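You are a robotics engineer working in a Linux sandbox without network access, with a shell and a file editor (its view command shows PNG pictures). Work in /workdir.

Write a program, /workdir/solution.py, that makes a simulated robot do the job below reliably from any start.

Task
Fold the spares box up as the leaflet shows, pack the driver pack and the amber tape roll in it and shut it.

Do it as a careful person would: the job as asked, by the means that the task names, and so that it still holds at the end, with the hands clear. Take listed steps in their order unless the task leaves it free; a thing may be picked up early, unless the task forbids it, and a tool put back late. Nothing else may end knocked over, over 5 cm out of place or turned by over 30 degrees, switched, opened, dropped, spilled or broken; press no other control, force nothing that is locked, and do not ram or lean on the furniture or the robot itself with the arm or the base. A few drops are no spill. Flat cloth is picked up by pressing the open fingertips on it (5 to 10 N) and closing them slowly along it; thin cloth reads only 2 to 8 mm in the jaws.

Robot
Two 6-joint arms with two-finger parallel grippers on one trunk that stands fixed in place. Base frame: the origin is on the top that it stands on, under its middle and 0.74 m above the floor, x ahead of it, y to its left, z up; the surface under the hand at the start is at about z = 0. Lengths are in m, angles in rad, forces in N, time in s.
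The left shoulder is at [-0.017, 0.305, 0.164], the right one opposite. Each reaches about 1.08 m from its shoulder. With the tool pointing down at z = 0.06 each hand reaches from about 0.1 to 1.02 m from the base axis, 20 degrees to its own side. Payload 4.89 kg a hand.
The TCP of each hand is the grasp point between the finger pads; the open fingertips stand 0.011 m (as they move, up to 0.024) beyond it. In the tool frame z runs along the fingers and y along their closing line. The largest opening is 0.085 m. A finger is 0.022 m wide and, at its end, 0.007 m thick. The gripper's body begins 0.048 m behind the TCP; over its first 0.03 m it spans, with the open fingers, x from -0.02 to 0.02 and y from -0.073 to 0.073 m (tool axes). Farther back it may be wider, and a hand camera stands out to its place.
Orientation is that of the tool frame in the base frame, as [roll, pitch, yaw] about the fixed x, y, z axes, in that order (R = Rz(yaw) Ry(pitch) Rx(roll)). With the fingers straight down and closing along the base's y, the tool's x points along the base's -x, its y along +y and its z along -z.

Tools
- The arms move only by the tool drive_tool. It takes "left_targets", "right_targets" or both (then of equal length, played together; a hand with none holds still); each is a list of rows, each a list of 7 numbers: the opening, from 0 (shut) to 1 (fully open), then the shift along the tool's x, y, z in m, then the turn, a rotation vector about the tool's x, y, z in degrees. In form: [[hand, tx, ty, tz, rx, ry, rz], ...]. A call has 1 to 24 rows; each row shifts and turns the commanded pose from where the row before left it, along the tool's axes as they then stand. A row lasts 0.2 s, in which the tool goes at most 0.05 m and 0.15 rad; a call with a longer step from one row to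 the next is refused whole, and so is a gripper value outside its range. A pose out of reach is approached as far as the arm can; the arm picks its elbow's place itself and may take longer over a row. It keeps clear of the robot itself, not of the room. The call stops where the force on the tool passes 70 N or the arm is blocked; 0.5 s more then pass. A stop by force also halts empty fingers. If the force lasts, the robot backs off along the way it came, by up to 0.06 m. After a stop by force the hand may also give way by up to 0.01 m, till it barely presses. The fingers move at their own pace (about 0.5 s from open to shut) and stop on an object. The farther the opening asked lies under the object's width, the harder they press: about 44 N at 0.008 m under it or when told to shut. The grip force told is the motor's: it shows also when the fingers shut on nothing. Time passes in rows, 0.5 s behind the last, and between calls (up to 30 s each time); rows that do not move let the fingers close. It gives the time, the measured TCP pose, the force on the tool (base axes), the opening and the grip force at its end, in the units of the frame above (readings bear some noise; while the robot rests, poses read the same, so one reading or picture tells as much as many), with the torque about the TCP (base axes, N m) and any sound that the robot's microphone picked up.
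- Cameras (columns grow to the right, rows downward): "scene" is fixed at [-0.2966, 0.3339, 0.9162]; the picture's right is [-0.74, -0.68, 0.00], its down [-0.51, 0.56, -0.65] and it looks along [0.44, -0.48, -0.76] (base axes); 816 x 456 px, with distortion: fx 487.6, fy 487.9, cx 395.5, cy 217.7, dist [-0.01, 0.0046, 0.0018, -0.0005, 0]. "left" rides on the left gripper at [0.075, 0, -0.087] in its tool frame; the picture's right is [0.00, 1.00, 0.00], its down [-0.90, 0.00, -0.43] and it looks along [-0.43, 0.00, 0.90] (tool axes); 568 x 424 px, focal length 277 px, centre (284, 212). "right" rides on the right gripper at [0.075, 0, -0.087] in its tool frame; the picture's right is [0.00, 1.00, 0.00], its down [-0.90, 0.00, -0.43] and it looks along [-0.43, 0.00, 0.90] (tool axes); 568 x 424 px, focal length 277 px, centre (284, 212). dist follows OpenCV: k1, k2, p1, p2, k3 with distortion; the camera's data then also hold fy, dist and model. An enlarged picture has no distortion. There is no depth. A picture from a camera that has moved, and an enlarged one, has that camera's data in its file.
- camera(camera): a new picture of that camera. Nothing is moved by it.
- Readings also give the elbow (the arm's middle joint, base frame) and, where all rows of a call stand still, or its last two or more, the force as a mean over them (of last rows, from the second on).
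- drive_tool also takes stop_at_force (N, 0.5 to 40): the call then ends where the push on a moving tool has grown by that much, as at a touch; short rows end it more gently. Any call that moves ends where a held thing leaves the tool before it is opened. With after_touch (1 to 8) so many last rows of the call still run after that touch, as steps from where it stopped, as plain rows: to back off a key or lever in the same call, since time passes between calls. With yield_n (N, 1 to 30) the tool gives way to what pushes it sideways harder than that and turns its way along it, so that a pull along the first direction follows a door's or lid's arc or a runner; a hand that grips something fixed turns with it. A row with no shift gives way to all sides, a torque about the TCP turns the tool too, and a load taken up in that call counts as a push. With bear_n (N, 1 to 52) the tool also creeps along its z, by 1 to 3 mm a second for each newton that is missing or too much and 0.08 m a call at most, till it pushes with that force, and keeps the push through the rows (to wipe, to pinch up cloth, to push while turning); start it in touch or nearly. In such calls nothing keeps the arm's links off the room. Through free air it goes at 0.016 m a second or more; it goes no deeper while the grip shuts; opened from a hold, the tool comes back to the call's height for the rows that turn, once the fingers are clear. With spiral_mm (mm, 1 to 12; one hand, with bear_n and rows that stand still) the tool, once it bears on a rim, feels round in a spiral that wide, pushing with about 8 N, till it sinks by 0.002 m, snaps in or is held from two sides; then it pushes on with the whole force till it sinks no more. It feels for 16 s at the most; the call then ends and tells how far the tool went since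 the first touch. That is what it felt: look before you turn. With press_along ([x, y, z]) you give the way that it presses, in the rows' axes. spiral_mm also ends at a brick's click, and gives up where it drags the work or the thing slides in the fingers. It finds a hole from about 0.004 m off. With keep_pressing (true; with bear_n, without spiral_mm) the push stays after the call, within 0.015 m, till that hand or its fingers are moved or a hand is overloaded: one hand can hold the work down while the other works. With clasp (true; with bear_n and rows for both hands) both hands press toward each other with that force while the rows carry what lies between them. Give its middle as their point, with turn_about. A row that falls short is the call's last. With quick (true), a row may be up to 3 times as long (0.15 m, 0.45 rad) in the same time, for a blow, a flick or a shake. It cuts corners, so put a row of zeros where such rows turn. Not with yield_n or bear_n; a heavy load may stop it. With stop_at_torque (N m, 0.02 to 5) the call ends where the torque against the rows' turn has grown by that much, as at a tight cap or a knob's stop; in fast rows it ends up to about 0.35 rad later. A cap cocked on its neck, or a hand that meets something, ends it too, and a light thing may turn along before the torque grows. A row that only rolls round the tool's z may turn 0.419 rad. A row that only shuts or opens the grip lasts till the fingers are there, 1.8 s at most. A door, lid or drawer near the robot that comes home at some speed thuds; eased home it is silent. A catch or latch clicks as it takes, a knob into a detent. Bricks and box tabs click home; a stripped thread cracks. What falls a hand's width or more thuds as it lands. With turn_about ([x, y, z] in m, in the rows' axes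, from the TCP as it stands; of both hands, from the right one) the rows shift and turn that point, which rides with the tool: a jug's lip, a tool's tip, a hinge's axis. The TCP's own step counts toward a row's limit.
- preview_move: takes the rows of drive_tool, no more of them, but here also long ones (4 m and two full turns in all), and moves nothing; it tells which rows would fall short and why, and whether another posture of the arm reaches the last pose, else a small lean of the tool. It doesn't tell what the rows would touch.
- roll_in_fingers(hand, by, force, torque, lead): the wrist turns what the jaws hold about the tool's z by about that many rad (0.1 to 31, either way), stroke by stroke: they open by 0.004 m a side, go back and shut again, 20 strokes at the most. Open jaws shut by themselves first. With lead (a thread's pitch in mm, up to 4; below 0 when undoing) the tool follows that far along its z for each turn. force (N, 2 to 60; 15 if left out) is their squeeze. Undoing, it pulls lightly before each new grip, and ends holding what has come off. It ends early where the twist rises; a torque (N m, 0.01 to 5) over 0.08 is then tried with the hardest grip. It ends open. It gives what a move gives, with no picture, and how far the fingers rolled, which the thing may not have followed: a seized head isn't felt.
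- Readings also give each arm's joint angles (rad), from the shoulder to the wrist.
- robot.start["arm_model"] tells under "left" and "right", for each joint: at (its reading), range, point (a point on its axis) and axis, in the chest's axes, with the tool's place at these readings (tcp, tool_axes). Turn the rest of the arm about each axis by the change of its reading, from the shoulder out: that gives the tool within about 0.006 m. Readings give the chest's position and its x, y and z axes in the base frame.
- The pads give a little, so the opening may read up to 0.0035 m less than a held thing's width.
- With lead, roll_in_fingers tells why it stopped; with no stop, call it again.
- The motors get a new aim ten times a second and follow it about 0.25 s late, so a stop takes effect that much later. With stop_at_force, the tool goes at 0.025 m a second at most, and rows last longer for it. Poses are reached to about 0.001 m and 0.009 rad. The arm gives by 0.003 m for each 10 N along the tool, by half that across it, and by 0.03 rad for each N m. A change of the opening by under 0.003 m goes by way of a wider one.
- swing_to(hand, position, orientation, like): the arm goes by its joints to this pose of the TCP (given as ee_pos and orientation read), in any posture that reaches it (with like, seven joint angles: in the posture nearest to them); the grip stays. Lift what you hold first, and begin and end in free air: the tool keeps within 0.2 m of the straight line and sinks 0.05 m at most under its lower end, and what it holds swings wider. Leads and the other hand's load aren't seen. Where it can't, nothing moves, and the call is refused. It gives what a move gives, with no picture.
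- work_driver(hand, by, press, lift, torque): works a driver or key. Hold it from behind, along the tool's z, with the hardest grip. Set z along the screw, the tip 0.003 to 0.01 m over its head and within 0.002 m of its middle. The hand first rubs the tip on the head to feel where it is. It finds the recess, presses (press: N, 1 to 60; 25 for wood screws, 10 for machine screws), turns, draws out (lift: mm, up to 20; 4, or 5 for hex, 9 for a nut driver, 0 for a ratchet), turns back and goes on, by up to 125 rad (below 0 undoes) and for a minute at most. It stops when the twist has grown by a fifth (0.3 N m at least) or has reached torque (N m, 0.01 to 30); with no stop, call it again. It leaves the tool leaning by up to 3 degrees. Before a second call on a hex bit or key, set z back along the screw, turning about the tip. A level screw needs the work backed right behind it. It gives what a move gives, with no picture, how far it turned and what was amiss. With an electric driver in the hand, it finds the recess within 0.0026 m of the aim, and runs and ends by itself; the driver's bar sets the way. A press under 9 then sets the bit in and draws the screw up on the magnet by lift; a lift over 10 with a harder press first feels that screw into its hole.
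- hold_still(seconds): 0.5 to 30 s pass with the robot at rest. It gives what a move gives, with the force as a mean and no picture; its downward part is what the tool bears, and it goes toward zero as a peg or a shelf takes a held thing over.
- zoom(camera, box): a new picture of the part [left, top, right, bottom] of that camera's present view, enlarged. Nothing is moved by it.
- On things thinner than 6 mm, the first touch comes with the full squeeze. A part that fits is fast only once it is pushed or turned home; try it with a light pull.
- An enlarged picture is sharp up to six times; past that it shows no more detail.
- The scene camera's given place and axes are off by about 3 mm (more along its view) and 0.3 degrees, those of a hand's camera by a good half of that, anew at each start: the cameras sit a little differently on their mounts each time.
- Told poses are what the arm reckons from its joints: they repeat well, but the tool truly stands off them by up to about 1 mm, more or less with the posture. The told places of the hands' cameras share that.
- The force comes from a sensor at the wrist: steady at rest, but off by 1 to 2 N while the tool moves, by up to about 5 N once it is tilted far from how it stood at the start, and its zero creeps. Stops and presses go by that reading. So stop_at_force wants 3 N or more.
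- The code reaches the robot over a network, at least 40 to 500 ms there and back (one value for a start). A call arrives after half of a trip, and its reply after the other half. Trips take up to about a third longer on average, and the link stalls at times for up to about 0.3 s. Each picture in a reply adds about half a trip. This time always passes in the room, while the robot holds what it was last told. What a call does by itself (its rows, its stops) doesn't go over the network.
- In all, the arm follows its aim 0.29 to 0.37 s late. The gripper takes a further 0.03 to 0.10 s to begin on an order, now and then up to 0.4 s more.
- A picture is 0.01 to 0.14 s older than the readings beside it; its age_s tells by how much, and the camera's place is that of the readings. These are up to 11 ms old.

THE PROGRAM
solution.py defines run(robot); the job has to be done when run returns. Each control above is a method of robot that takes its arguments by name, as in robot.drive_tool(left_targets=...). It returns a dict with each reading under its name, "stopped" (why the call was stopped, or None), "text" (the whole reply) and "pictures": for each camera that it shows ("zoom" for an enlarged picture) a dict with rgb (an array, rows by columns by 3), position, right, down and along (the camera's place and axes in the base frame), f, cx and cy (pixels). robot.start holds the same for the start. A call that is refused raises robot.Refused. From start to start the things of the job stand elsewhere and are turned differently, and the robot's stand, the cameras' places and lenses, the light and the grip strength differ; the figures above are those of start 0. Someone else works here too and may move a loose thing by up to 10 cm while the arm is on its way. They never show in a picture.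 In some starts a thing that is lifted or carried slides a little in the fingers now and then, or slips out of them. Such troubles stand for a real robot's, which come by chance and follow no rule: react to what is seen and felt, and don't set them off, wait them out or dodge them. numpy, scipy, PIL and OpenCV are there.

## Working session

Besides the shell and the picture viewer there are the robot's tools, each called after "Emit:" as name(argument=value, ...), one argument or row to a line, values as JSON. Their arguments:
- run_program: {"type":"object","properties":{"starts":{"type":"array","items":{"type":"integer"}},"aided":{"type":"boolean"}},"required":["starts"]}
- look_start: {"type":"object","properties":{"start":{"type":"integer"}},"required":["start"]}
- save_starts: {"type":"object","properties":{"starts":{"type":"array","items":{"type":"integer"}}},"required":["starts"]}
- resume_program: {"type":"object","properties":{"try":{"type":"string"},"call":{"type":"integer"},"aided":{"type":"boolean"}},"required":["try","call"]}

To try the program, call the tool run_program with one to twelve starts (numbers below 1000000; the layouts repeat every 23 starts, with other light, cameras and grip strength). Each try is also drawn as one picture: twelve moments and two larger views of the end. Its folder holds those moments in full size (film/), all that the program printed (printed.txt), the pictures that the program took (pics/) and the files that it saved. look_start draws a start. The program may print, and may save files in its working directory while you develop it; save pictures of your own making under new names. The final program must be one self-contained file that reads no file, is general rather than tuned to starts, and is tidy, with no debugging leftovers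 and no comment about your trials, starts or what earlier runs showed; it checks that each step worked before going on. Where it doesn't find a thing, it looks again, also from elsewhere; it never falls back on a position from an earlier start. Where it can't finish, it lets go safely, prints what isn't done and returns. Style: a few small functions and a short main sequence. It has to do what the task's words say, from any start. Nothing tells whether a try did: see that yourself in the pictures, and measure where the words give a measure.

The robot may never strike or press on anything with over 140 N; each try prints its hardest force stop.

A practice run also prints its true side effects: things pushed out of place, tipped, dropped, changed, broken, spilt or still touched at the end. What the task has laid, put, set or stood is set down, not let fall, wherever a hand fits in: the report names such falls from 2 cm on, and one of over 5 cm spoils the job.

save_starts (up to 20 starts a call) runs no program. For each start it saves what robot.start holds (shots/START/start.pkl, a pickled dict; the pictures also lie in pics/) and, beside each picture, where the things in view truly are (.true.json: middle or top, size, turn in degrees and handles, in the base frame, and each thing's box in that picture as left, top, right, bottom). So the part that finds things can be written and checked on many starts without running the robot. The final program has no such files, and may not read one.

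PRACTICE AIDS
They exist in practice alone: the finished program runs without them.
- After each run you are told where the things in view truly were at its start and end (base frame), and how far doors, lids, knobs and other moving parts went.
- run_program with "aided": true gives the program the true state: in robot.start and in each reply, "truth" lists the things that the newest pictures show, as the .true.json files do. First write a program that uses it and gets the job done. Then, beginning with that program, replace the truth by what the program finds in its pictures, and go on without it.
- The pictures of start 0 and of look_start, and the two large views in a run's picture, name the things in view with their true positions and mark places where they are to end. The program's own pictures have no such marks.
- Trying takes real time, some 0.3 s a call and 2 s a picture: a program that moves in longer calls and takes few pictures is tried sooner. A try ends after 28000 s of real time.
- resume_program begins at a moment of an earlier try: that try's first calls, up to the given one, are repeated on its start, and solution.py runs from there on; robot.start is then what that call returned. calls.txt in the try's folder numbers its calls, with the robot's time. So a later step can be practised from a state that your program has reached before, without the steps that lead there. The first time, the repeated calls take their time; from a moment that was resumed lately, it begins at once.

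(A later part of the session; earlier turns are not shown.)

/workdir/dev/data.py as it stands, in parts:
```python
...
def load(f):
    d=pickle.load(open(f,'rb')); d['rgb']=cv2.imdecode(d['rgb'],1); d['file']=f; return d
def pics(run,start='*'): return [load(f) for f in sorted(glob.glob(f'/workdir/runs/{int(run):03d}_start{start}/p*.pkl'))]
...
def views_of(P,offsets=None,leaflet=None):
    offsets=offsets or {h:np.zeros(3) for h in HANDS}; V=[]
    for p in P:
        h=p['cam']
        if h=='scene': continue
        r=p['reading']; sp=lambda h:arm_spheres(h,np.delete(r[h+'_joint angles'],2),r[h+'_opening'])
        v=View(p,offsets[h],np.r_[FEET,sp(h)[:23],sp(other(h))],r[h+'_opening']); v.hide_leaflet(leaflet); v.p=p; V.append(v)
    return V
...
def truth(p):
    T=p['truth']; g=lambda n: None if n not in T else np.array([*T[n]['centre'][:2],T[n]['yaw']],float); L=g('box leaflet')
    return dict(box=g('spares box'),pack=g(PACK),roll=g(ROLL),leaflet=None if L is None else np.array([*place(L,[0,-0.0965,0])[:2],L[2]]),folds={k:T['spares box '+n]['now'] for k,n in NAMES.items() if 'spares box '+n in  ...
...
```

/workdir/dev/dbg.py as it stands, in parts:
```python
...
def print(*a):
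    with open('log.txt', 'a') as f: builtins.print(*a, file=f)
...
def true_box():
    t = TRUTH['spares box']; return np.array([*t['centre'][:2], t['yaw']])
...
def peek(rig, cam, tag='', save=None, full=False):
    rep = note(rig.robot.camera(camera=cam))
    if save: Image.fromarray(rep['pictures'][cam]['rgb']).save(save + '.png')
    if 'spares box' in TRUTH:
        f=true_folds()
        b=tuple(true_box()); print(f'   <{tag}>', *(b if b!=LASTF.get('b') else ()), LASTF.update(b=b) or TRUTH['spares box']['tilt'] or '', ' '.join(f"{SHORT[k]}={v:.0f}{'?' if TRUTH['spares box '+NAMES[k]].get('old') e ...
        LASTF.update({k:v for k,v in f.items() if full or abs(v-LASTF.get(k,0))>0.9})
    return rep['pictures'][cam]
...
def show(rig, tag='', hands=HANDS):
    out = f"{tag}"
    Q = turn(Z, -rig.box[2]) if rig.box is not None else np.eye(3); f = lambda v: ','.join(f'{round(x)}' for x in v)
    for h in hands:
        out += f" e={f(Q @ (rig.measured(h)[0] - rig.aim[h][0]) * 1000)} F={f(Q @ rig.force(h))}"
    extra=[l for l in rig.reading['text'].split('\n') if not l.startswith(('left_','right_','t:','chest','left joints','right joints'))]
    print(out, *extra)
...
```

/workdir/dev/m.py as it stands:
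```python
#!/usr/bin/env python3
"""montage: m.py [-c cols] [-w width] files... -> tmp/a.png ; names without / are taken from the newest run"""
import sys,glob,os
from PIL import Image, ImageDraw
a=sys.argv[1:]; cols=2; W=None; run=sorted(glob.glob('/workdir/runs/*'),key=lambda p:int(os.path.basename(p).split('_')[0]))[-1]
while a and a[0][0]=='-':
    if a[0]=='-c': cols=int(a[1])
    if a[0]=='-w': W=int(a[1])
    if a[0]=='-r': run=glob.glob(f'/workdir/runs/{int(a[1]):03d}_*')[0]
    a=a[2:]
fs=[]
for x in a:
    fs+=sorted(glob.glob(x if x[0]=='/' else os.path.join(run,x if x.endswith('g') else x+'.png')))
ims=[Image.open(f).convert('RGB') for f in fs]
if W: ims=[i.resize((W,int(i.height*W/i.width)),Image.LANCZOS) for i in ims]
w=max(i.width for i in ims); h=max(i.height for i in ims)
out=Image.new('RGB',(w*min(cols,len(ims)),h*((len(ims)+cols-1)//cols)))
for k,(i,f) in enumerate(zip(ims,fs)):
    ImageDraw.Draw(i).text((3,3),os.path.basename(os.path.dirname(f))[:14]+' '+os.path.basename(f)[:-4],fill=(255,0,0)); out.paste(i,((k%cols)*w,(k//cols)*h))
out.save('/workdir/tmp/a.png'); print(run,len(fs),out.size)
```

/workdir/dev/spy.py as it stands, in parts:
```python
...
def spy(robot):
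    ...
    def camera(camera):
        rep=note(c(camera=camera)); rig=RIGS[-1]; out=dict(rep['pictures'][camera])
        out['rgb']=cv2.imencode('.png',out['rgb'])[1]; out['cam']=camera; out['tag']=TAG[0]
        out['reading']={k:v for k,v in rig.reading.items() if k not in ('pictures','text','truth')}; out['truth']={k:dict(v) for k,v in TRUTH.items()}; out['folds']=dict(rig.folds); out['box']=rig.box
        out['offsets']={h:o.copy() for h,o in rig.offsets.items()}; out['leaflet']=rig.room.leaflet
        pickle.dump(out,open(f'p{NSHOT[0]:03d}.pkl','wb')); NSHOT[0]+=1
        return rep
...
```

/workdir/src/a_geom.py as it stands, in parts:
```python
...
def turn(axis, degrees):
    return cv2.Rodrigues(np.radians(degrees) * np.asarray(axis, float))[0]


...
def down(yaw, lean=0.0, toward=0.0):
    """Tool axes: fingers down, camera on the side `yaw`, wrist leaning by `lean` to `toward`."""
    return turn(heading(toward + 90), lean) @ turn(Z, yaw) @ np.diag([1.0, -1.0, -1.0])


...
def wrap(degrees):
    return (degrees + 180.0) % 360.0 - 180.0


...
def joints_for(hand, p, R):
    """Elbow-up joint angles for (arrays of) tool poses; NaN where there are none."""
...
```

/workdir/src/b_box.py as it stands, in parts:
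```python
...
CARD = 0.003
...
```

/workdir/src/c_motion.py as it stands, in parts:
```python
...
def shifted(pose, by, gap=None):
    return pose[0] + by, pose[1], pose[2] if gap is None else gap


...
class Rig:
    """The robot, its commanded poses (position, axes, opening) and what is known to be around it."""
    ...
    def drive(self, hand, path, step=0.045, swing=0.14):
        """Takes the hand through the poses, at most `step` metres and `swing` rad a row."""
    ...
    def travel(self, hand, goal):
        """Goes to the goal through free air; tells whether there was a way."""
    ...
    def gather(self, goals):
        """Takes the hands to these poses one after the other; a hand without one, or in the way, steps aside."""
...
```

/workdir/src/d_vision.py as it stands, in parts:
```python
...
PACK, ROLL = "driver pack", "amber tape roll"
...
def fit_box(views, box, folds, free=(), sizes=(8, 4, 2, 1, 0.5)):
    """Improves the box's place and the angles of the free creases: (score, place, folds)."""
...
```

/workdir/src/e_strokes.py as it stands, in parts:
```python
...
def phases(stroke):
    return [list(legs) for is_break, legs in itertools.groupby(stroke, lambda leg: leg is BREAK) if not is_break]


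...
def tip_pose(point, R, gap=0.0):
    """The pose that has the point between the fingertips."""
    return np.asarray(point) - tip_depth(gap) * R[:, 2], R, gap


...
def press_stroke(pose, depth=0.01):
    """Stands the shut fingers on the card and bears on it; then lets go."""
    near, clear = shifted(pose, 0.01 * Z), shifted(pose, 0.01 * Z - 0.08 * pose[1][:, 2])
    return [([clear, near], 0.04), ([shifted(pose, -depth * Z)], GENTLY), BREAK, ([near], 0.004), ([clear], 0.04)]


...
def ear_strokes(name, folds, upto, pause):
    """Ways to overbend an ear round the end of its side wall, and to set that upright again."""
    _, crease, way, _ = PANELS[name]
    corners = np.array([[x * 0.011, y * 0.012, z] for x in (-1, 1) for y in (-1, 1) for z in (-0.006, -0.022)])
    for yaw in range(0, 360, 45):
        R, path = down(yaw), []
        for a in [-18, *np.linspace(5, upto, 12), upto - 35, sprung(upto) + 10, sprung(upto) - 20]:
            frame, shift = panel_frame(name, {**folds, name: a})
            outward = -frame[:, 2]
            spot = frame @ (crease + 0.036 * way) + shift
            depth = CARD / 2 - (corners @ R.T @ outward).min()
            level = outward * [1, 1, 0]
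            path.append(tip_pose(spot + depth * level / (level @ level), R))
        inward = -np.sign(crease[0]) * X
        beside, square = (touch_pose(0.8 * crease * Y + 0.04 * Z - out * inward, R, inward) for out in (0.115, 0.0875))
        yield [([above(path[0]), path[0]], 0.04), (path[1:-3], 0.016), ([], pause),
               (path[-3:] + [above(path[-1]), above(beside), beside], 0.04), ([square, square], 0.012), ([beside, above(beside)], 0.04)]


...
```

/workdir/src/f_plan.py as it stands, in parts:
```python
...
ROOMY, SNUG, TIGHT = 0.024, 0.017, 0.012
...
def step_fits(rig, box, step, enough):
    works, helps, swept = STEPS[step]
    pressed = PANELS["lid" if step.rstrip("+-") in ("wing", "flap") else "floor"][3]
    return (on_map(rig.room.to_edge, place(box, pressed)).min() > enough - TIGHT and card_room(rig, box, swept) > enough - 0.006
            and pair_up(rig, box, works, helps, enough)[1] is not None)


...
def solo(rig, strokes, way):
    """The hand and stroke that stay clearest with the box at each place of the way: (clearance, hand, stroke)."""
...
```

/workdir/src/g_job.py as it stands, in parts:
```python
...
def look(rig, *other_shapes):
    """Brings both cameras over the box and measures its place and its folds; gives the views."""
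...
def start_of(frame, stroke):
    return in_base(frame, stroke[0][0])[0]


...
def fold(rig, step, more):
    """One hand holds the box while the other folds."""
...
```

View /workdir/runs/068_start8/film.png

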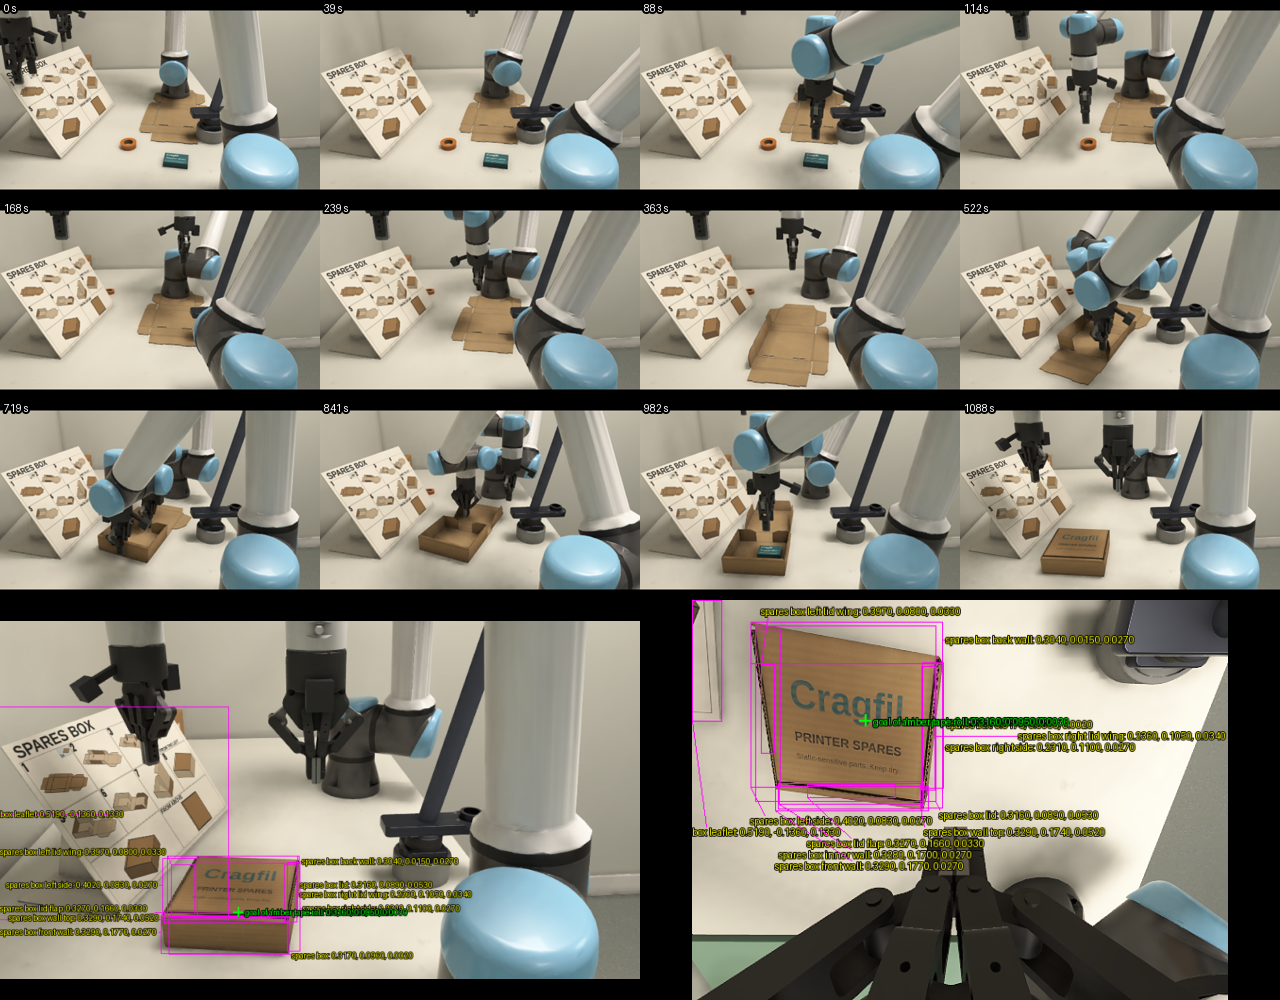

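```bash
cd /workdir; grep -n "" runs/068_start2/calls.txt | sed -n '1,2p;128,150p' | cut -c1-100; grep -E " 1(5[5-9]|6[0-2])\.[0-9]" runs/068_start8/calls.txt | cut -c1-80
cat > dev/res.py <<'E'

# ---- resume helper: state from an earlier run's files
VERB=[0]
_perform=perform
def perform(rig,hand,frame,legs):
    for poses,amount in legs:
        for part in ([poses[i:i+SPLIT] for i in range(0,len(poses),SPLIT)] if VERB[0] and poses else [poses]):
            _perform(rig,hand,frame,[(part,amount)])
            if VERB[0]:
                show(rig,hand[0]+str(VERB[0])); peek(rig,hand,save=f'v{VERB[0]:02d}'); VERB[0]+=1
SPLIT=99
def begin(robot):
    rig=Rig(robot); state=pickle.loads(__import__('zlib').decompress(STATE))
    rig.room.__dict__.update(state['room']); rig.box,rig.folds,rig.offsets,rig.items=state['box'],state['folds'],state['offsets'],state['items']
    rig.room.to_edge=np.float64(rig.room.to_edge); rig.room.to_clutter=np.float64(rig.room.to_clutter)
    rig.aim={h:shifted(a,0,0.0) for h,a in rig.aim.items()}; rig.clicks=2*(rig.folds.get('front',0)>85)
    return rig
E
cat > dev/st.py <<'E'
"""st.py run start pic -> dev/state.py, from the true state at that picture; prints the call number"""
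import sys,pickle,zlib,glob,numpy as np
from data import truth,PACK,ROLL,local
d=glob.glob(f'/workdir/runs/{int(sys.argv[1]):03d}_start{sys.argv[2]}')[0]; n=int(sys.argv[3])
room,_,_,off=pickle.load(open(d+'/room.pkl','rb')); p=pickle.load(open(f'{d}/p{n:03d}.pkl','rb')); q=pickle.load(open(f'{d}/p{n+1:03d}.pkl','rb')); T=truth(p)
for k in ('to_edge','to_clutter'): room[k]=np.float16(np.minimum(room[k],0.3).round(2 if k=='to_clutter' else 3))
items={k:v for k,v in ((PACK,T['pack']),(ROLL,T['roll'])) if v is not None} if p['truth'] else q['items']
S=dict(room=room,box=q['box'],folds=q['folds'],offsets=off,items=items)
open('/workdir/dev/state.py','w').write('\nSTATE=%r\n'%zlib.compress(pickle.dumps(S)))
print([l.strip()[:60] for l in open(d+'/calls.txt') if 'camera' in l][n],q['tag'],q['box'],{k:round(v) for k,v in q['folds'].items()})
E
sed -i "s/out\['leaflet'\]=rig.room.leaflet/out['leaflet']=rig.room.leaflet; out['items']=dict(rig.items)/" dev/spy.py
cd dev; python3 st.py 68 2 29
cat > t1.py <<'E'
SPLIT=2
def _run(robot):
    rig=begin(robot); VERB[0]=1; fold(rig,'front ear-',0)
E
./b spy state res t1
```

```text
1:1 1.2 s drive_tool
2:2 2.8 s drive_tool
128:128 320.7 s drive_tool
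129:129 324.2 s drive_tool
130:130 325.8 s drive_tool
131:131 329.3 s drive_tool
132:132 342.0 s hold_still
133:133 344.8 s drive_tool
134:134 346.5 s drive_tool
135:135 348.0 s drive_tool
136:136 350.1 s drive_tool
137:137 351.5 s drive_tool
138:138 355.1 s drive_tool
139:139 357.1 s drive_tool
140:140 358.3 s hold_still
141:141 358.5 s camera
142:142 358.9 s camera
143:143 361.8 s drive_tool
144:144 363.7 s drive_tool
145:145 364.9 s hold_still
146:146 365.1 s camera
147:147 365.6 s camera
148:148 367.3 s drive_tool
149:149 370.8 s drive_tool
150:150 372.4 s drive_tool
72 156.0 s drive_tool
73 159.2 s drive_tool
74 160.4 s hold_still
75 160.6 s camera
76 161.0 s camera
122 311.1 s camera front ear- [  0.265   0.02  167.209] {'side-': 86, 'side+': 83}
```

Emit:
resume_program(
  try="068_start2",
  call=122,
  aided=true,
)

```text
start 2: the program ran to its end; ended at 367 s after 39 calls; force stops 1, the hardest at 70 N; side effects: none; picture: runs/069_start2/film.png
truly, at the start (base frame, m): spares box middle [0.153, -0.072, 0.002], turned 175.0 degrees; driver pack middle [0.117, 0.243, 0.009], turned 83.0 degrees; spares box inside top [0.153, -0.074, 0.003], turned 175.0 degrees; amber tape roll middle [0.315, 0.096, 0.008], turned -173.0 degrees; box leaflet middle [0.545, -0.066, 0.133], turned -89.0 degrees; spares box left back ear middle [0.254, -0.189, 0.002], turned to 0.0 degrees (shut 90.0, open 0.0); spares box left side middle [0.264, -0.083, 0.002], turned to 0.0 degrees (shut 90.0, open 0.0)
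truly, at the end (base frame, m): spares box middle [0.257, 0.021, 0.002], turned 172.0 degrees; spares box inside top [0.256, 0.02, 0.003], turned 172.0 degrees; spares box left side middle [0.344, 0.01, 0.027], turned to 86.0 degrees (shut 90.0, open 0.0); spares box left back ear middle [0.334, -0.096, 0.027], turned to -9.2 degrees (shut 90.0, open 0.0); spares box left front ear middle [0.357, 0.116, 0.027], turned to 3.4 degrees (shut 90.0, open 0.0); spares box back wall middle [0.242, -0.085, 0.002], turned to 0.0 degrees (shut 90.0, open 0.0); spares box right back ear middle [0.152, -0.072, 0.027], turned to -0.3 degrees (shut 90.0, open 0.0); spares box lid middle [0.229, -0.186, 0.002], turned to 0.0 degrees (shut 90.0, open 0.0); spares box left lid wing middle [0.329, -0.203, 0.002], turned to 0.0 degrees (shut 90.0, open 0.0); spares box front wall middle [0.271, 0.128, 0.002], turned to -0.1 degrees (shut 90.0, open 0.0); box leaflet middle [0.545, -0.066, 0.133], turned -89.0 degrees; spares box right side middle [0.167, 0.034, 0.027], turned to 80.7 degrees (shut 90.0, open 0.0); spares box wall top middle [0.275, 0.156, 0.002], turned to 0.4 degrees (shut 90.0, open 0.0); spares box right lid wing middle [0.127, -0.176, 0.002], turned to 0.1 degrees (shut 90.0, open 0.0); spares box inner wall middle [0.279, 0.185, 0.002], turned to 1.0 degrees (shut 90.0, open 0.0); spares box lid flap middle [0.216, -0.282, 0.002], turned to -0.0 degrees (shut 90.0, open 0.0)
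truly, parts that move: spares box left back ear turns from 90 (shut) to 0 (open) degrees: 0 at the start, -22.1 to 0.2 on the way, -9.2 at the end; spares box left side turns from 90 (shut) to 0 (open) degrees: 0 at the start, 0 to 144.1 on the way, 86 at the end; spares box left front ear turns from 90 (shut) to 0 (open) degrees: -0 at the start, -22.1 to 16.2 on the way, 3.4 at the end; spares box front wall turns from 90 (shut) to 0 (open) degrees: -0 at the start, -9.9 to 0.5 on the way, -0.1 at the end; spares box wall top turns from 90 (shut) to 0 (open) degrees: -0 at the start, -0 to 3.7 on the way, 0.4 at the end; spares box inner wall turns from 90 (shut) to 0 (open) degrees: -0 at the start, -0 to 3.8 on the way, 1 at the end; spares box right front ear turns from 90 (shut) to 0 (open) degrees: -0 at the start, -9.8 to 0.5 on the way, -0.5 at the end; spares box back wall turns from 90 (shut) to 0 (open) degrees: -0 at the start, -0.5 to 2.4 on the way, 0 at the end
```

```bash
cd /workdir; dev/l; python3 dev/m.py -c 4 -w 380 'v0[3-9]' 'v1[0-4]'
```

```text
#### /workdir/runs/069_start2
# front ear-
r1 e=0,1,1 F=1,0,0 e=0,0,1 F=-1,1,0 stops so far: 1, the hardest at 70 N <> 0.267 0.021 167.0  S-=86 S+=83 FE-=-9 BE-=-9
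r2 e=0,1,1 F=1,0,0 e=0,-1,9 F=5,7,30 stops so far: 1, the hardest at 70 N <>  
l3 e=0,1,1 F=1,-1,0 e=0,-1,9 F=5,6,30 stops so far: 1, the hardest at 70 N <>  
l4 e=-1,0,0 F=-1,0,0 e=0,-1,9 F=5,7,30 stops so far: 1, the hardest at 70 N <> 0.268 0.021 167.0  S-=93 FE-=10
l5 e=-2,1,0 F=-3,-1,0 e=0,-1,9 F=5,6,30 stops so far: 1, the hardest at 70 N <> 0.267 0.021 167.0 2 S-=113 FE-=16 FR=-6 IN=1 BK=2
l6 e=-3,-3,3 F=-9,-10,4 e=0,0,9 F=6,10,30 stops so far: 1, the hardest at 70 N <> 0.263 0.021 169.0 2 S-=126 S+=81 FR=-10 RIM=4 IN=4
l7 e=-1,0,1 F=-2,-2,2 e=0,1,9 F=5,12,31 stops so far: 1, the hardest at 70 N <> 0.256 0.02 172.0  S-=132 FE-=0 FR=-0 RIM=1 IN=1 BK=0
l8 e=-1,0,1 F=-2,-3,2 e=0,1,10 F=5,11,31 stops so far: 1, the hardest at 70 N <>  S-=135
l9 e=-1,0,1 F=0,-2,1 e=0,1,10 F=5,11,31 stops so far: 1, the hardest at 70 N <>  S-=134
l10 e=-1,0,1 F=-1,-2,1 e=0,0,10 F=4,10,31 stops so far: 1, the hardest at 70 N <>  
l11 e=-1,1,1 F=-1,1,1 e=0,0,9 F=4,10,30 stops so far: 1, the hardest at 70 N <> 0.256 0.021 172.0  S-=130
l12 e=0,1,1 F=0,0,0 e=0,0,9 F=4,9,30 stops so far: 1, the hardest at 70 N <>  S-=86 FE-=4
l13 e=-1,1,1 F=0,0,0 e=0,0,9 F=4,9,30 stops so far: 1, the hardest at 70 N <>  
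l14 e=-1,1,0 F=0,-1,0 e=0,0,9 F=4,9,30 stops so far: 1, the hardest at 70 N <>  
l15 e=0,1,1 F=0,0,0 e=0,0,9 F=4,9,30 stops so far: 1, the hardest at 70 N <>  
r16 e=0,1,0 F=1,0,0 e=0,-1,0 F=-1,1,0 stops so far: 1, the hardest at 70 N <> 0.257 0.021 172.0  
r17 e=0,1,0 F=1,0,0 e=0,0,0 F=-1,2,0 stops so far: 1, the hardest at 70 N <>  
end t 366.7 cpu 5
/workdir/runs/069_start2 12 (1520, 849)
```

View /workdir/tmp/a.png

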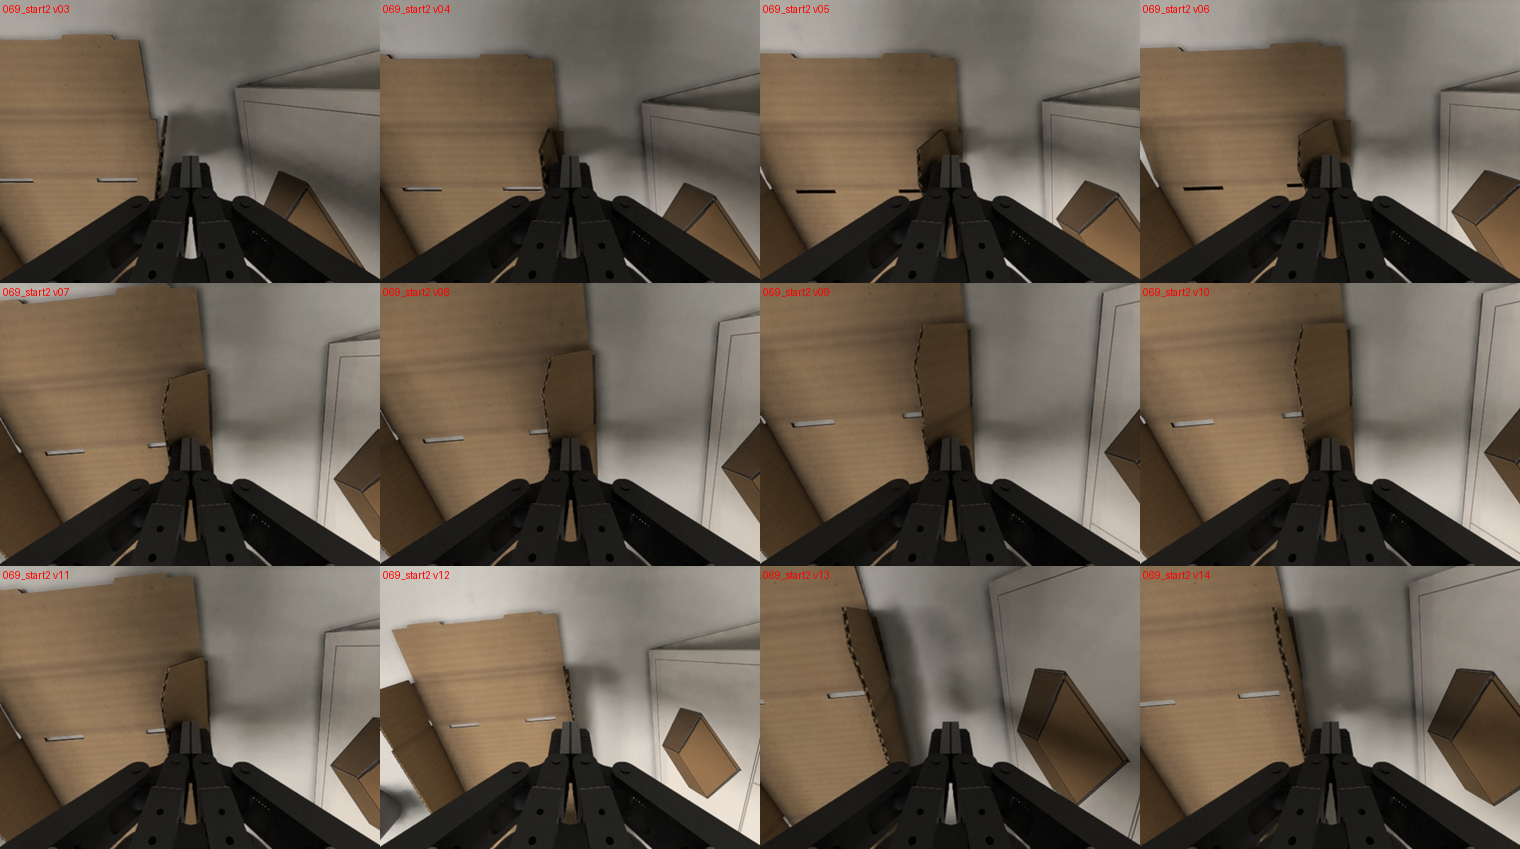

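```bash
cd /workdir; python3 - <<'E'
s=open('src/e_strokes.py').read()
a=s.index("            spot = frame @ (crease + 0.036 * way) + shift"); b=s.index("        inward = -np.sign")
s=s[:a]+'''            spot = frame @ (crease * [0.945, 1, 1] + 0.044 * way - CARD / 2 * Z) + shift
            ahead, level = -corners @ R.T @ outward, outward * [1, 1, 0]
            along = np.average(corners @ R.T @ frame @ way, weights=np.exp(ahead / 0.002))
            path.append(tip_pose(spot + ahead.max() * level / (level @ level) - along * frame @ way, R))
'''+s[b:]
s=s.replace('''    """Ways to overbend an ear round the end of its side wall, and to set that upright again."""''','''    """Ways to overbend an ear, pushing low and far out so that its wall stays up, and to set that square again."""''')
open('src/e_strokes.py','w').write(s)
E
cd dev; cat > t1.py <<'E'
SPLIT=3
def _run(robot):
    rig=begin(robot)
    for s in ('front ear-','front ear+','back ear-','back ear+'):
        VERB[0]=int(s=='front ear-'); b=rig.folds
        if not step_fits(rig,rig.box,s,TIGHT+0.001): continue
        fold(rig,s,0); VERB[0]=0; look(rig,b)
E
sed -i "s/'left joints','right joints'/'left joints','right joints','stops so far'/" dbg.py
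./b spy state res t1
```

```text
(no output)
```

Emit:
resume_program(
  try="068_start2",
  call=122,
  aided=true,
)

```text
start 2: the program ran to its end; ended at 511 s after 98 calls; force stops 0; side effects: none; picture: runs/070_start2/film.png
truly, at the start (base frame, m): spares box middle [0.153, -0.072, 0.002], turned 175.0 degrees; driver pack middle [0.117, 0.243, 0.009], turned 83.0 degrees; spares box inside top [0.153, -0.074, 0.003], turned 175.0 degrees; amber tape roll middle [0.315, 0.096, 0.008], turned -173.0 degrees; box leaflet middle [0.545, -0.066, 0.133], turned -89.0 degrees; spares box left back ear middle [0.254, -0.189, 0.002], turned to 0.0 degrees (shut 90.0, open 0.0); spares box left side middle [0.264, -0.083, 0.002], turned to 0.0 degrees (shut 90.0, open 0.0)
truly, at the end (base frame, m): spares box middle [0.267, 0.022, 0.002], turned 168.0 degrees; driver pack middle [0.117, 0.243, 0.009], turned 83.0 degrees; spares box inside top [0.266, 0.021, 0.003], turned 168.0 degrees; spares box right side middle [0.179, 0.04, 0.027], turned to 83.5 degrees (shut 90.0, open 0.0); spares box right back ear middle [0.191, -0.041, 0.03], turned to 91.2 degrees (shut 90.0, open 0.0); spares box left side middle [0.353, 0.004, 0.027], turned to 86.5 degrees (shut 90.0, open 0.0); spares box right front ear middle [0.224, 0.114, 0.03], turned to 83.7 degrees (shut 90.0, open 0.0); spares box left back ear middle [0.309, -0.067, 0.029], turned to 88.0 degrees (shut 90.0, open 0.0); spares box left front ear middle [0.341, 0.091, 0.029], turned to 82.2 degrees (shut 90.0, open 0.0); spares box back wall middle [0.245, -0.083, 0.002], turned to -0.0 degrees (shut 90.0, open 0.0); spares box front wall middle [0.288, 0.127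, 0.002], turned to 0.0 degrees (shut 90.0, open 0.0); spares box wall top middle [0.294, 0.156, 0.002], turned to 0.8 degrees (shut 90.0, open 0.0); spares box inner wall middle [0.3, 0.183, 0.002], turned to -0.0 degrees (shut 90.0, open 0.0); spares box lid middle [0.224, -0.183, 0.002], turned to 0.0 degrees (shut 90.0, open 0.0); box leaflet middle [0.545, -0.066, 0.133], turned -89.0 degrees; spares box right lid wing middle [0.124, -0.165, 0.002], turned to 0.1 degrees (shut 90.0, open 0.0)
truly, parts that move: spares box left back ear turns from 90 (shut) to 0 (open) degrees: 0 at the start, -9.2 to 148.2 on the way, 88 at the end; spares box left side turns from 90 (shut) to 0 (open) degrees: 0 at the start, 0 to 92.1 on the way, 86.5 at the end; spares box right front ear turns from 90 (shut) to 0 (open) degrees: -0.5 at the start, -0.5 to 140.7 on the way, 83.7 at the end; spares box right side turns from 90 (shut) to 0 (open) degrees: 83 at the start, 76 to 88.4 on the way, 83.5 at the end; spares box right back ear turns from 90 (shut) to 0 (open) degrees: -0.5 at the start, -0.5 to 152.6 on the way, 91.2 at the end; spares box back wall turns from 90 (shut) to 0 (open) degrees: -0 at the start, -0.2 to 0.3 on the way, -0 at the end; spares box front wall turns from 90 (shut) to 0 (open) degrees: 0.1 at the start, -0.9 to 0.1 on the way, 0 at the end; spares box left front ear turns from 90 (shut) to 0 (open) degrees: -9.2 at the start, -9.2 to 138.9 on the way, 82.2 at the end
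```

```bash
cd /workdir; dev/l; cd dev; python3 st.py 68 8 19; cat > t2.py <<'E'
def _run(robot):
    rig=begin(robot); h='right'; d=np.array([0.6,0.8,0])*0.04
    for depth,step,gap in [(0.01,0.002,0),(0.01,0.008,0),(0.004,0.002,0),(0.004,0.008,0),(0.004,0.02,0),(0.004,0.008,0.06),(0.008,0.008,0.06)]:
        peek(rig,'left'); rig.box=b0=true_box()
        strokes=[press_stroke(tip_pose([0,0.05,CARD],down(y),gap),depth) for y in range(0,360,45)]
        stroke=[s for s in strokes if not np.isnan(joints_for(h,*start_of(rig.box,s)[:2])).any()][3]
        rig.travel(h,start_of(rig.box,stroke)); take,let=phases(stroke); perform(rig,h,rig.box,take)
        try:
            for i in range(2): rig.drive(h,[shifted(rig.aim[h],d/2)],step); show(rig,f'{depth} {step} {gap}',[h])
        except Failed: pass
        rig.drive(h,[shifted(rig.aim[h],0.02*Z)],0.004); rig.drive(h,[shifted(rig.aim[h],0.06*Z)]); peek(rig,h); print('moved',(true_box()-b0)*[1000,1000,1],'of',d*1000)
        if step==0.008 and depth==0.01 or step==0.02: d=-d
E
./b spy state res t2
```

```text
#### /workdir/runs/070_start2
# front ear-
r1 e=-1,1,1 F=1,0,0 e=0,0,1 F=-1,1,1 <> 0.267 0.021 167.0  S-=86 S+=83 FE-=-9 BE-=-9
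r2 e=-1,1,1 F=1,0,0 e=0,-1,10 F=6,7,30 <>  
l3 e=-1,1,2 F=1,-1,0 e=0,-1,10 F=5,7,30 <>  
l4 e=-1,1,1 F=-1,0,0 e=0,-1,10 F=5,7,30 <> 0.268 0.021 167.0  S-=92 FE-=26
l5 e=0,0,0 F=-1,-1,0 e=0,-1,10 F=5,6,30 <>  FE-=64
l6 e=0,0,0 F=0,-1,-1 e=0,-1,10 F=5,6,30 <>  S-=91 FE-=105
l7 e=0,0,0 F=1,-1,0 e=0,-1,10 F=5,6,30 <>  S-=86 FE-=139
l8 e=0,0,0 F=1,-1,0 e=-1,-1,10 F=5,6,29 <>  
l9 e=0,0,1 F=0,0,0 e=-1,-1,10 F=5,6,30 <>  S-=83 FE-=82
l10 e=-1,0,0 F=0,0,0 e=-1,-1,10 F=3,6,29 <>  
l11 e=-3,-1,2 F=-9,-5,1 e=0,-2,9 F=4,4,30 <> 0.266 0.022 168.0  S-=92
l12 e=0,1,0 F=0,0,0 e=0,-2,9 F=4,3,30 <>  S-=86
r13 e=0,1,0 F=0,0,0 e=1,0,0 F=-1,1,0 <>  
r14 e=0,1,0 F=0,-1,0 e=0,0,0 F=-1,1,0 <>   <t=370 p17 0.263,0.022,168 n=2 a=0.98> e=2.8,0.7,0.4 
# front ear+ <t=416 p21 0.264,0.022,168 n=2 a=0.98> e=2.3,0.6,0.4 FE+=84/98
# back ear- <t=462 p25 0.264,0.022,168 n=2 a=1.00> e=2.2,1.0,0.4 BE-=88/81
# back ear+ <t=510 p29 0.265,0.023,168 n=2 a=1.00> e=2.5,-0.4,0.4 BE+=91/122
end t 509.9 cpu 12
76 161.0 s camera slide [  0.103  -0.143 167.6  ] {}
```

Emit:
resume_program(
  try="068_start8",
  call=76,
  aided=true,
)

```text
start 8: the program ran to its end; ended at 165 s after 3 calls; force stops 1, the hardest at 80 N; side effects: none; picture: runs/071_start8/film.png
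truly, at the start (base frame, m): spares box middle [0.094, -0.157, 0.002], turned 168.0 degrees; driver pack middle [0.145, 0.138, 0.009], turned 166.0 degrees; spares box inside top [0.094, -0.159, 0.003], turned 168.0 degrees; amber tape roll middle [0.289, 0.036, 0.008], turned 73.0 degrees; box leaflet middle [0.519, -0.136, 0.133], turned -108.0 degrees; motor carton middle [0.63, -0.74, 0.06], turned -94.0 degrees; spares box left front ear middle [0.226, -0.076, 0.002], turned to -0.0 degrees (shut 90.0, open 0.0)
truly, at the end (base frame, m): spares box middle [0.103, -0.143, 0.002], turned 168.0 degrees; spares box inside top [0.102, -0.145, 0.003], turned 168.0 degrees; amber tape roll middle [0.399, -0.461, 0.008], turned 75.0 degrees; spares box back wall middle [0.08, -0.248, 0.002], turned to 0.0 degrees (shut 90.0, open 0.0); spares box left side middle [0.212, -0.167, 0.002], turned to 0.6 degrees (shut 90.0, open 0.0); spares box right side middle [-0.007, -0.119, 0.002], turned to 0.5 degrees (shut 90.0, open 0.0); spares box left back ear middle [0.19, -0.271, 0.002], turned to 0.2 degrees (shut 90.0, open 0.0); spares box right back ear middle [-0.029, -0.224, 0.002], turned to 0.7 degrees (shut 90.0, open 0.0); spares box front wall middle [0.125, -0.038, 0.002], turned to 0.4 degrees (shut 90.0, open 0.0); spares box lid middle [0.058, -0.347, 0.002], turned to -0.0 degrees (shut 90.0, open 0.0); spares box wall top middle [0.131, -0.01, 0.002], turned to -0.0 degrees (shut 90.0, open 0.0); spares box left lid wing middle [0.157, -0.372, 0.002], turned to 0.0 degrees (shut 90.0, open 0.0); spares box right lid wing middle [-0.042, -0.329, 0.002], turned to 0.0 degrees (shut 90.0, open 0.0); spares box left front ear middle [0.235, -0.062, 0.002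], turned to 0.5 degrees (shut 90.0, open 0.0); spares box right front ear middle [0.016, -0.014, 0.002], turned to 0.6 degrees (shut 90.0, open 0.0); spares box inner wall middle [0.138, 0.018, 0.002], turned to -0.1 degrees (shut 90.0, open 0.0)
truly, parts that move: spares box left front ear turns from 90 (shut) to 0 (open) degrees: -0 at the start, -0 to 0.5 on the way, 0.5 at the end; spares box left side turns from 90 (shut) to 0 (open) degrees: 0 at the start, 0 to 0.6 on the way, 0.6 at the end; spares box front wall turns from 90 (shut) to 0 (open) degrees: -0 at the start, -0 to 0.6 on the way, 0.4 at the end; spares box back wall turns from 90 (shut) to 0 (open) degrees: -0 at the start, -0 to 0.1 on the way, 0 at the end; spares box right side turns from 90 (shut) to 0 (open) degrees: 0 at the start, 0 to 0.5 on the way, 0.5 at the end; spares box wall top turns from 90 (shut) to 0 (open) degrees: -0 at the start, -0 to -0 on the way, -0 at the end; spares box left back ear turns from 90 (shut) to 0 (open) degrees: 0 at the start, 0 to 0.2 on the way, 0.2 at the end; spares box inner wall turns from 90 (shut) to 0 (open) degrees: -0 at the start, -0.1 to -0 on the way, -0.1 at the end
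```

```bash
cd /workdir; dev/l
```

```text
#### /workdir/runs/071_start8
   <> 0.103 -0.143 168.0  
    ! t=165 right  right hand out of reach, approached as far as the arm can: row 3 (row 3: the arm would mee 
Traceback (most recent call last):
  File "solution.py", line 1523, in run
    try: _run(robot)
         ~~~~^^^^^^^
  File "solution.py", line 1551, in _run
    rig.travel(h,start_of(rig.box,stroke)); take,let=phases(stroke); perform(rig,h,rig.box,take)
                                                                     ~~~~~~~^^^^^^^^^^^^^^^^^^^^
  File "solution.py", line 1535, in perform
    _perform(rig,hand,frame,[(part,amount)])
    ~~~~~~~~^^^^^^^^^^^^^^^^^^^^^^^^^^^^^^^^
  File "solution.py", line 1248, in perform
    rig.drive(hand, in_base(frame, poses), amount)
    ~~~~~~~~~^^^^^^^^^^^^^^^^^^^^^^^^^^^^^^^^^^^^^
  File "solution.py", line 335, in drive
    raise Failed(f"the {hand} arm was held up ({stop or 'out of reach'})")
<run_path>.Failed: the right arm was held up (out of reach)

end t 165.4 cpu 1
```

```bash
cd /workdir; sed -i 's/for out in (0.115, 0.0875))/for out in (0.115, 0.0885))/' src/e_strokes.py; cd dev; python3 - <<'E'
s=open('t2.py').read()
s=s.replace("stroke=[s for s in strokes if not np.isnan(joints_for(h,*start_of(rig.box,s)[:2])).any()][3]","_,h,stroke=solo(rig,strokes,[rig.box,rig.box+d])")
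s=s.replace("rig.travel(h,start_of(rig.box,stroke))","rig.gather({h:start_of(rig.box,stroke)})").replace("[0,0.05,CARD]","[-0.05,0.05,CARD]").replace("if step==0.008 and depth==0.01 or step==0.02: d=-d","if step==0.008 and depth==0.004 and not gap: d=-d")
open('t2.py','w').write(s)
E
./b spy state res t2
```

```text
(no output)
```

Emit:
resume_program(
  try="068_start8",
  call=76,
  aided=true,
)

```text
start 8: the program ran to its end; ended at 174 s after 4 calls; force stops 0; side effects: none; picture: runs/072_start8/film.png
truly, at the start (base frame, m): spares box middle [0.094, -0.157, 0.002], turned 168.0 degrees; driver pack middle [0.145, 0.138, 0.009], turned 166.0 degrees; spares box inside top [0.094, -0.159, 0.003], turned 168.0 degrees; amber tape roll middle [0.289, 0.036, 0.008], turned 73.0 degrees; box leaflet middle [0.519, -0.136, 0.133], turned -108.0 degrees; motor carton middle [0.63, -0.74, 0.06], turned -94.0 degrees; spares box left front ear middle [0.226, -0.076, 0.002], turned to -0.0 degrees (shut 90.0, open 0.0)
truly, at the end (base frame, m): spares box middle [0.103, -0.143, 0.002], turned 168.0 degrees; spares box inside top [0.102, -0.145, 0.003], turned 168.0 degrees; amber tape roll middle [0.399, -0.461, 0.008], turned 75.0 degrees; box leaflet middle [0.519, -0.136, 0.133], turned -108.0 degrees
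truly, parts that move: spares box left front ear turns from 90 (shut) to 0 (open) degrees: -0 at the start, -0 to 0.5 on the way, 0.5 at the end; spares box back wall turns from 90 (shut) to 0 (open) degrees: 0 at the start, 0 to 0 on the way, 0 at the end; spares box right side turns from 90 (shut) to 0 (open) degrees: 0.5 at the start, 0.5 to 0.5 on the way, 0.5 at the end; spares box right back ear turns from 90 (shut) to 0 (open) degrees: 0.7 at the start, 0.7 to 0.7 on the way, 0.7 at the end; spares box front wall turns from 90 (shut) to 0 (open) degrees: 0.4 at the start, 0.4 to 0.4 on the way, 0.4 at the end; spares box left side turns from 90 (shut) to 0 (open) degrees: 0.6 at the start, 0.6 to 0.6 on the way, 0.6 at the end; spares box left back ear turns from 90 (shut) to 0 (open) degrees: 0.2 at the start, 0.2 to 0.2 on the way, 0.2 at the end; spares box right front ear turns from 90 (shut) to 0 (open) degrees: 0.6 at the start, 0.6 to 0.6 on the way, 0.6 at the end
```

```bash
cd /workdir; dev/l
```

```text
#### /workdir/runs/072_start8
   <> 0.103 -0.143 168.0  
Traceback (most recent call last):
  File "solution.py", line 1523, in run
    try: _run(robot)
         ~~~~^^^^^^^
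  File "solution.py", line 1551, in _run
    rig.gather({h:start_of(rig.box,stroke)}); take,let=phases(stroke); perform(rig,h,rig.box,take)
    ~~~~~~~~~~^^^^^^^^^^^^^^^^^^^^^^^^^^^^^^
  File "solution.py", line 407, in gather
    raise Failed("the arms have no clear way")
<run_path>.Failed: the arms have no clear way

end t 173.5 cpu 2
```

```bash
cd /workdir/dev; python3 st.py 68 8 35; sed -i 's/d=np.array(\[0.6,0.8,0\])/d=np.array([0.1,1,0])/' t2.py; ./b spy state res t2
```

```text
133 278.4 s camera side- [  0.226   0.032 167.8  ] {}
```

Emit:
resume_program(
  try="068_start8",
  call=133,
  aided=true,
)

```text
start 8: the program ran to its end; ended at 372 s after 65 calls; force stops 3, the hardest at 70 N; side effects: none; picture: runs/073_start8/film.png
truly, at the start (base frame, m): spares box middle [0.094, -0.157, 0.002], turned 168.0 degrees; driver pack middle [0.145, 0.138, 0.009], turned 166.0 degrees; spares box inside top [0.094, -0.159, 0.003], turned 168.0 degrees; amber tape roll middle [0.289, 0.036, 0.008], turned 73.0 degrees; box leaflet middle [0.519, -0.136, 0.133], turned -108.0 degrees; motor carton middle [0.63, -0.74, 0.06], turned -94.0 degrees; spares box left front ear middle [0.226, -0.076, 0.002], turned to -0.0 degrees (shut 90.0, open 0.0)
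truly, at the end (base frame, m): spares box middle [0.238, 0.103, 0.002], turned 168.0 degrees; driver pack middle [0.358, 0.42, 0.009], turned 166.0 degrees; spares box inside top [0.238, 0.102, 0.003], turned 168.0 degrees; amber tape roll middle [0.399, -0.461, 0.008], turned 75.0 degrees; spares box back wall middle [0.216, -0.002, 0.002], turned to 0.0 degrees (shut 90.0, open 0.0); spares box left back ear middle [0.326, -0.024, 0.002], turned to 0.7 degrees (shut 90.0, open 0.0); spares box left side middle [0.348, 0.081, 0.002], turned to 0.6 degrees (shut 90.0, open 0.0); spares box lid middle [0.195, -0.101, 0.002], turned to -0.0 degrees (shut 90.0, open 0.0); spares box left lid wing middle [0.294, -0.125, 0.002], turned to 0.3 degrees (shut 90.0, open 0.0); spares box right back ear middle [0.107, 0.022, 0.002], turned to 0.2 degrees (shut 90.0, open 0.0); spares box right side middle [0.128, 0.126, 0.002], turned to 0.3 degrees (shut 90.0, open 0.0); spares box front wall middle [0.26, 0.209, 0.002], turned to 0.1 degrees (shut 90.0, open 0.0); spares box left front ear middle [0.37, 0.186, 0.002], turned to 0.6 degrees (shut 90.0, open 0.0); spares box wall top middle [0.266, 0.237, 0.002], turned to 0.2 degrees (shut 90.0, open 0.0); spares box right lid wing middle [0.095, -0.084, 0.002], turned to 0.2 degrees (shut 90.0, open 0.0); spares box inner wall middle [0.271, 0.265, 0.002], turned to 0.0 degrees (shut 90.0, open 0.0)
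truly, parts that move: spares box left front ear turns from 90 (shut) to 0 (open) degrees: -0 at the start, -0 to 0.7 on the way, 0.6 at the end; spares box back wall turns from 90 (shut) to 0 (open) degrees: 0 at the start, -0.6 to 0.3 on the way, 0 at the end; spares box right side turns from 90 (shut) to 0 (open) degrees: 0.5 at the start, 0.3 to 0.6 on the way, 0.3 at the end; spares box right back ear turns from 90 (shut) to 0 (open) degrees: 0.7 at the start, 0.1 to 0.7 on the way, 0.2 at the end; spares box front wall turns from 90 (shut) to 0 (open) degrees: 0.4 at the start, 0 to 0.6 on the way, 0.1 at the end; spares box left side turns from 90 (shut) to 0 (open) degrees: 0.6 at the start, 0.3 to 0.7 on the way, 0.6 at the end; spares box left back ear turns from 90 (shut) to 0 (open) degrees: 0.2 at the start, 0.1 to 0.9 on the way, 0.7 at the end; spares box right front ear turns from 90 (shut) to 0 (open) degrees: 0.6 at the start, 0.3 to 0.7 on the way, 0.7 at the end
```

```bash
cd /workdir; dev/l
```

```text
#### /workdir/runs/073_start8
   <> 0.225 0.033 168.0  
0.01 0.002 0 e=-2,1,9 F=0,10,25
0.01 0.002 0 e=-2,1,9 F=-3,9,25 <> 0.23 0.072 168.0  
moved [ 5. 39.  0.] of [ 4. 40.  0.] <>  
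0.01 0.008 0 e=-2,1,9 F=-1,11,28
0.01 0.008 0 e=-2,1,9 F=-2,10,27 <> 0.234 0.111 169.0  
moved [ 4. 39.  1.] of [ 4. 40.  0.] <>  
0.004 0.002 0 e=-1,1,3 F=-1,4,12
0.004 0.002 0 e=-1,1,4 F=1,5,12 <> 0.237 0.149 170.0  
moved [ 3. 38.  1.] of [ 4. 40.  0.] <>  
0.004 0.008 0 e=-1,0,4 F=-1,4,10
0.004 0.008 0 e=-1,0,3 F=-1,4,10 <> 0.241 0.183 171.0  
moved [ 4. 34.  1.] of [ 4. 40.  0.] <>  
0.004 0.02 0 e=-1,-2,4 F=0,-4,8
0.004 0.02 0 e=-1,-2,4 F=0,-4,8 <> 0.24 0.152 170.0  
moved [ -1. -31.  -1.] of [ -4. -40.  -0.] <>  
0.004 0.008 0.06 e=-1,-2,3 F=1,-4,7
0.004 0.008 0.06 e=-1,-1,3 F=0,-3,7 <> 0.239 0.127 169.0  
moved [ -1. -25.  -1.] of [ -4. -40.  -0.] <>  
0.008 0.008 0.06 e=-1,-3,7 F=1,-5,14
0.008 0.008 0.06 e=0,-4,6 F=1,-5,15 <> 0.238 0.103 168.0  
moved [ -1. -24.  -1.] of [ -4. -40.  -0.]
end t 371.9 cpu 2
```

```bash
cd /workdir/dev; cat > v3.py <<'E'
from data import *
def e(b,T): return np.r_[turn(Z,-T[2])[:2,:2]@(b-T)[:2]*1000,wrap(b[2]-T[2])]
for arg in sys.argv[1:]:
    P=pics(*arg.split('_')); R={k:[] for k in ('look','look0','hover','hover0','both')}
    for i in range(12,len(P)-1):
        if P[i]['tag']!=P[i-1]['tag'] and not P[i]['tag'].startswith('carry') and not P[i-1]['tag'].startswith('carry'):
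            T=truth(P[i+1]); f=P[i]['folds']; f={**f,**{k:v for k,v in T['folds'].items() if 'ear' in k or k in('rim','inner')}}
            for suf,off in (('',P[i]['offsets']),('0',None)):
                A=views_of(P[i-2:i],off,P[i]['leaflet']); B=views_of(P[i:i+2],off,P[i]['leaflet'])
                for k,V in (('look',A),('hover',B),('both',A+B)):
                    if k+suf in R: R[k+suf].append(e(fit_box(V,P[i]['box'],f,sizes=(4,2,1,0.5))[1],T['box']))
    print(arg,len(R['look']))
    for k,v in R.items(): print('  ',k,'mean',np.mean(v,0).round(1),'sd',np.std(v,0).round(1),'max',np.abs(v).max(0).round(1))
E
OMP_NUM_THREADS=1 python3 v3.py 68_2 & OMP_NUM_THREADS=1 python3 v3.py 68_8; wait
```

```text
68_2 12
   look mean [1.2 0.6 0.1] sd [1.2 0.6 0.2] max [3.3 1.9 0.4]
   look0 mean [1.4 1.4 0.1] sd [0.6 1.8 0.2] max [2.8 3.2 0.4]
   hover mean [1.2 1.2 0.1] sd [1.1 1.  0.4] max [3.2 2.1 0.6]
   hover0 mean [1.5 0.9 0. ] sd [1.  1.9 0.3] max [3.8 3.1 0.6]
   both mean [1.1 0.9 0.1] sd [1.  0.6 0.3] max [2.8 2.1 0.4]
68_8 14
   look mean [-0.8  0.2 -0.1] sd [0.7 0.4 0.3] max [2.3 0.9 0.6]
   look0 mean [-1.6 -0.1 -0.2] sd [1.2 1.4 0.3] max [3.8 2.2 0.8]
   hover mean [-0.6  0.  -0.1] sd [0.6 0.7 0.3] max [1.7 1.8 0.6]
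   hover0 mean [-1.1 -0.3 -0.2] sd [1.2 1.2 0.4] max [3.5 2.2 0.6]
   both mean [-0.7  0.  -0. ] sd [0.6 0.4 0.2] max [2.3 0.9 0.6]
```

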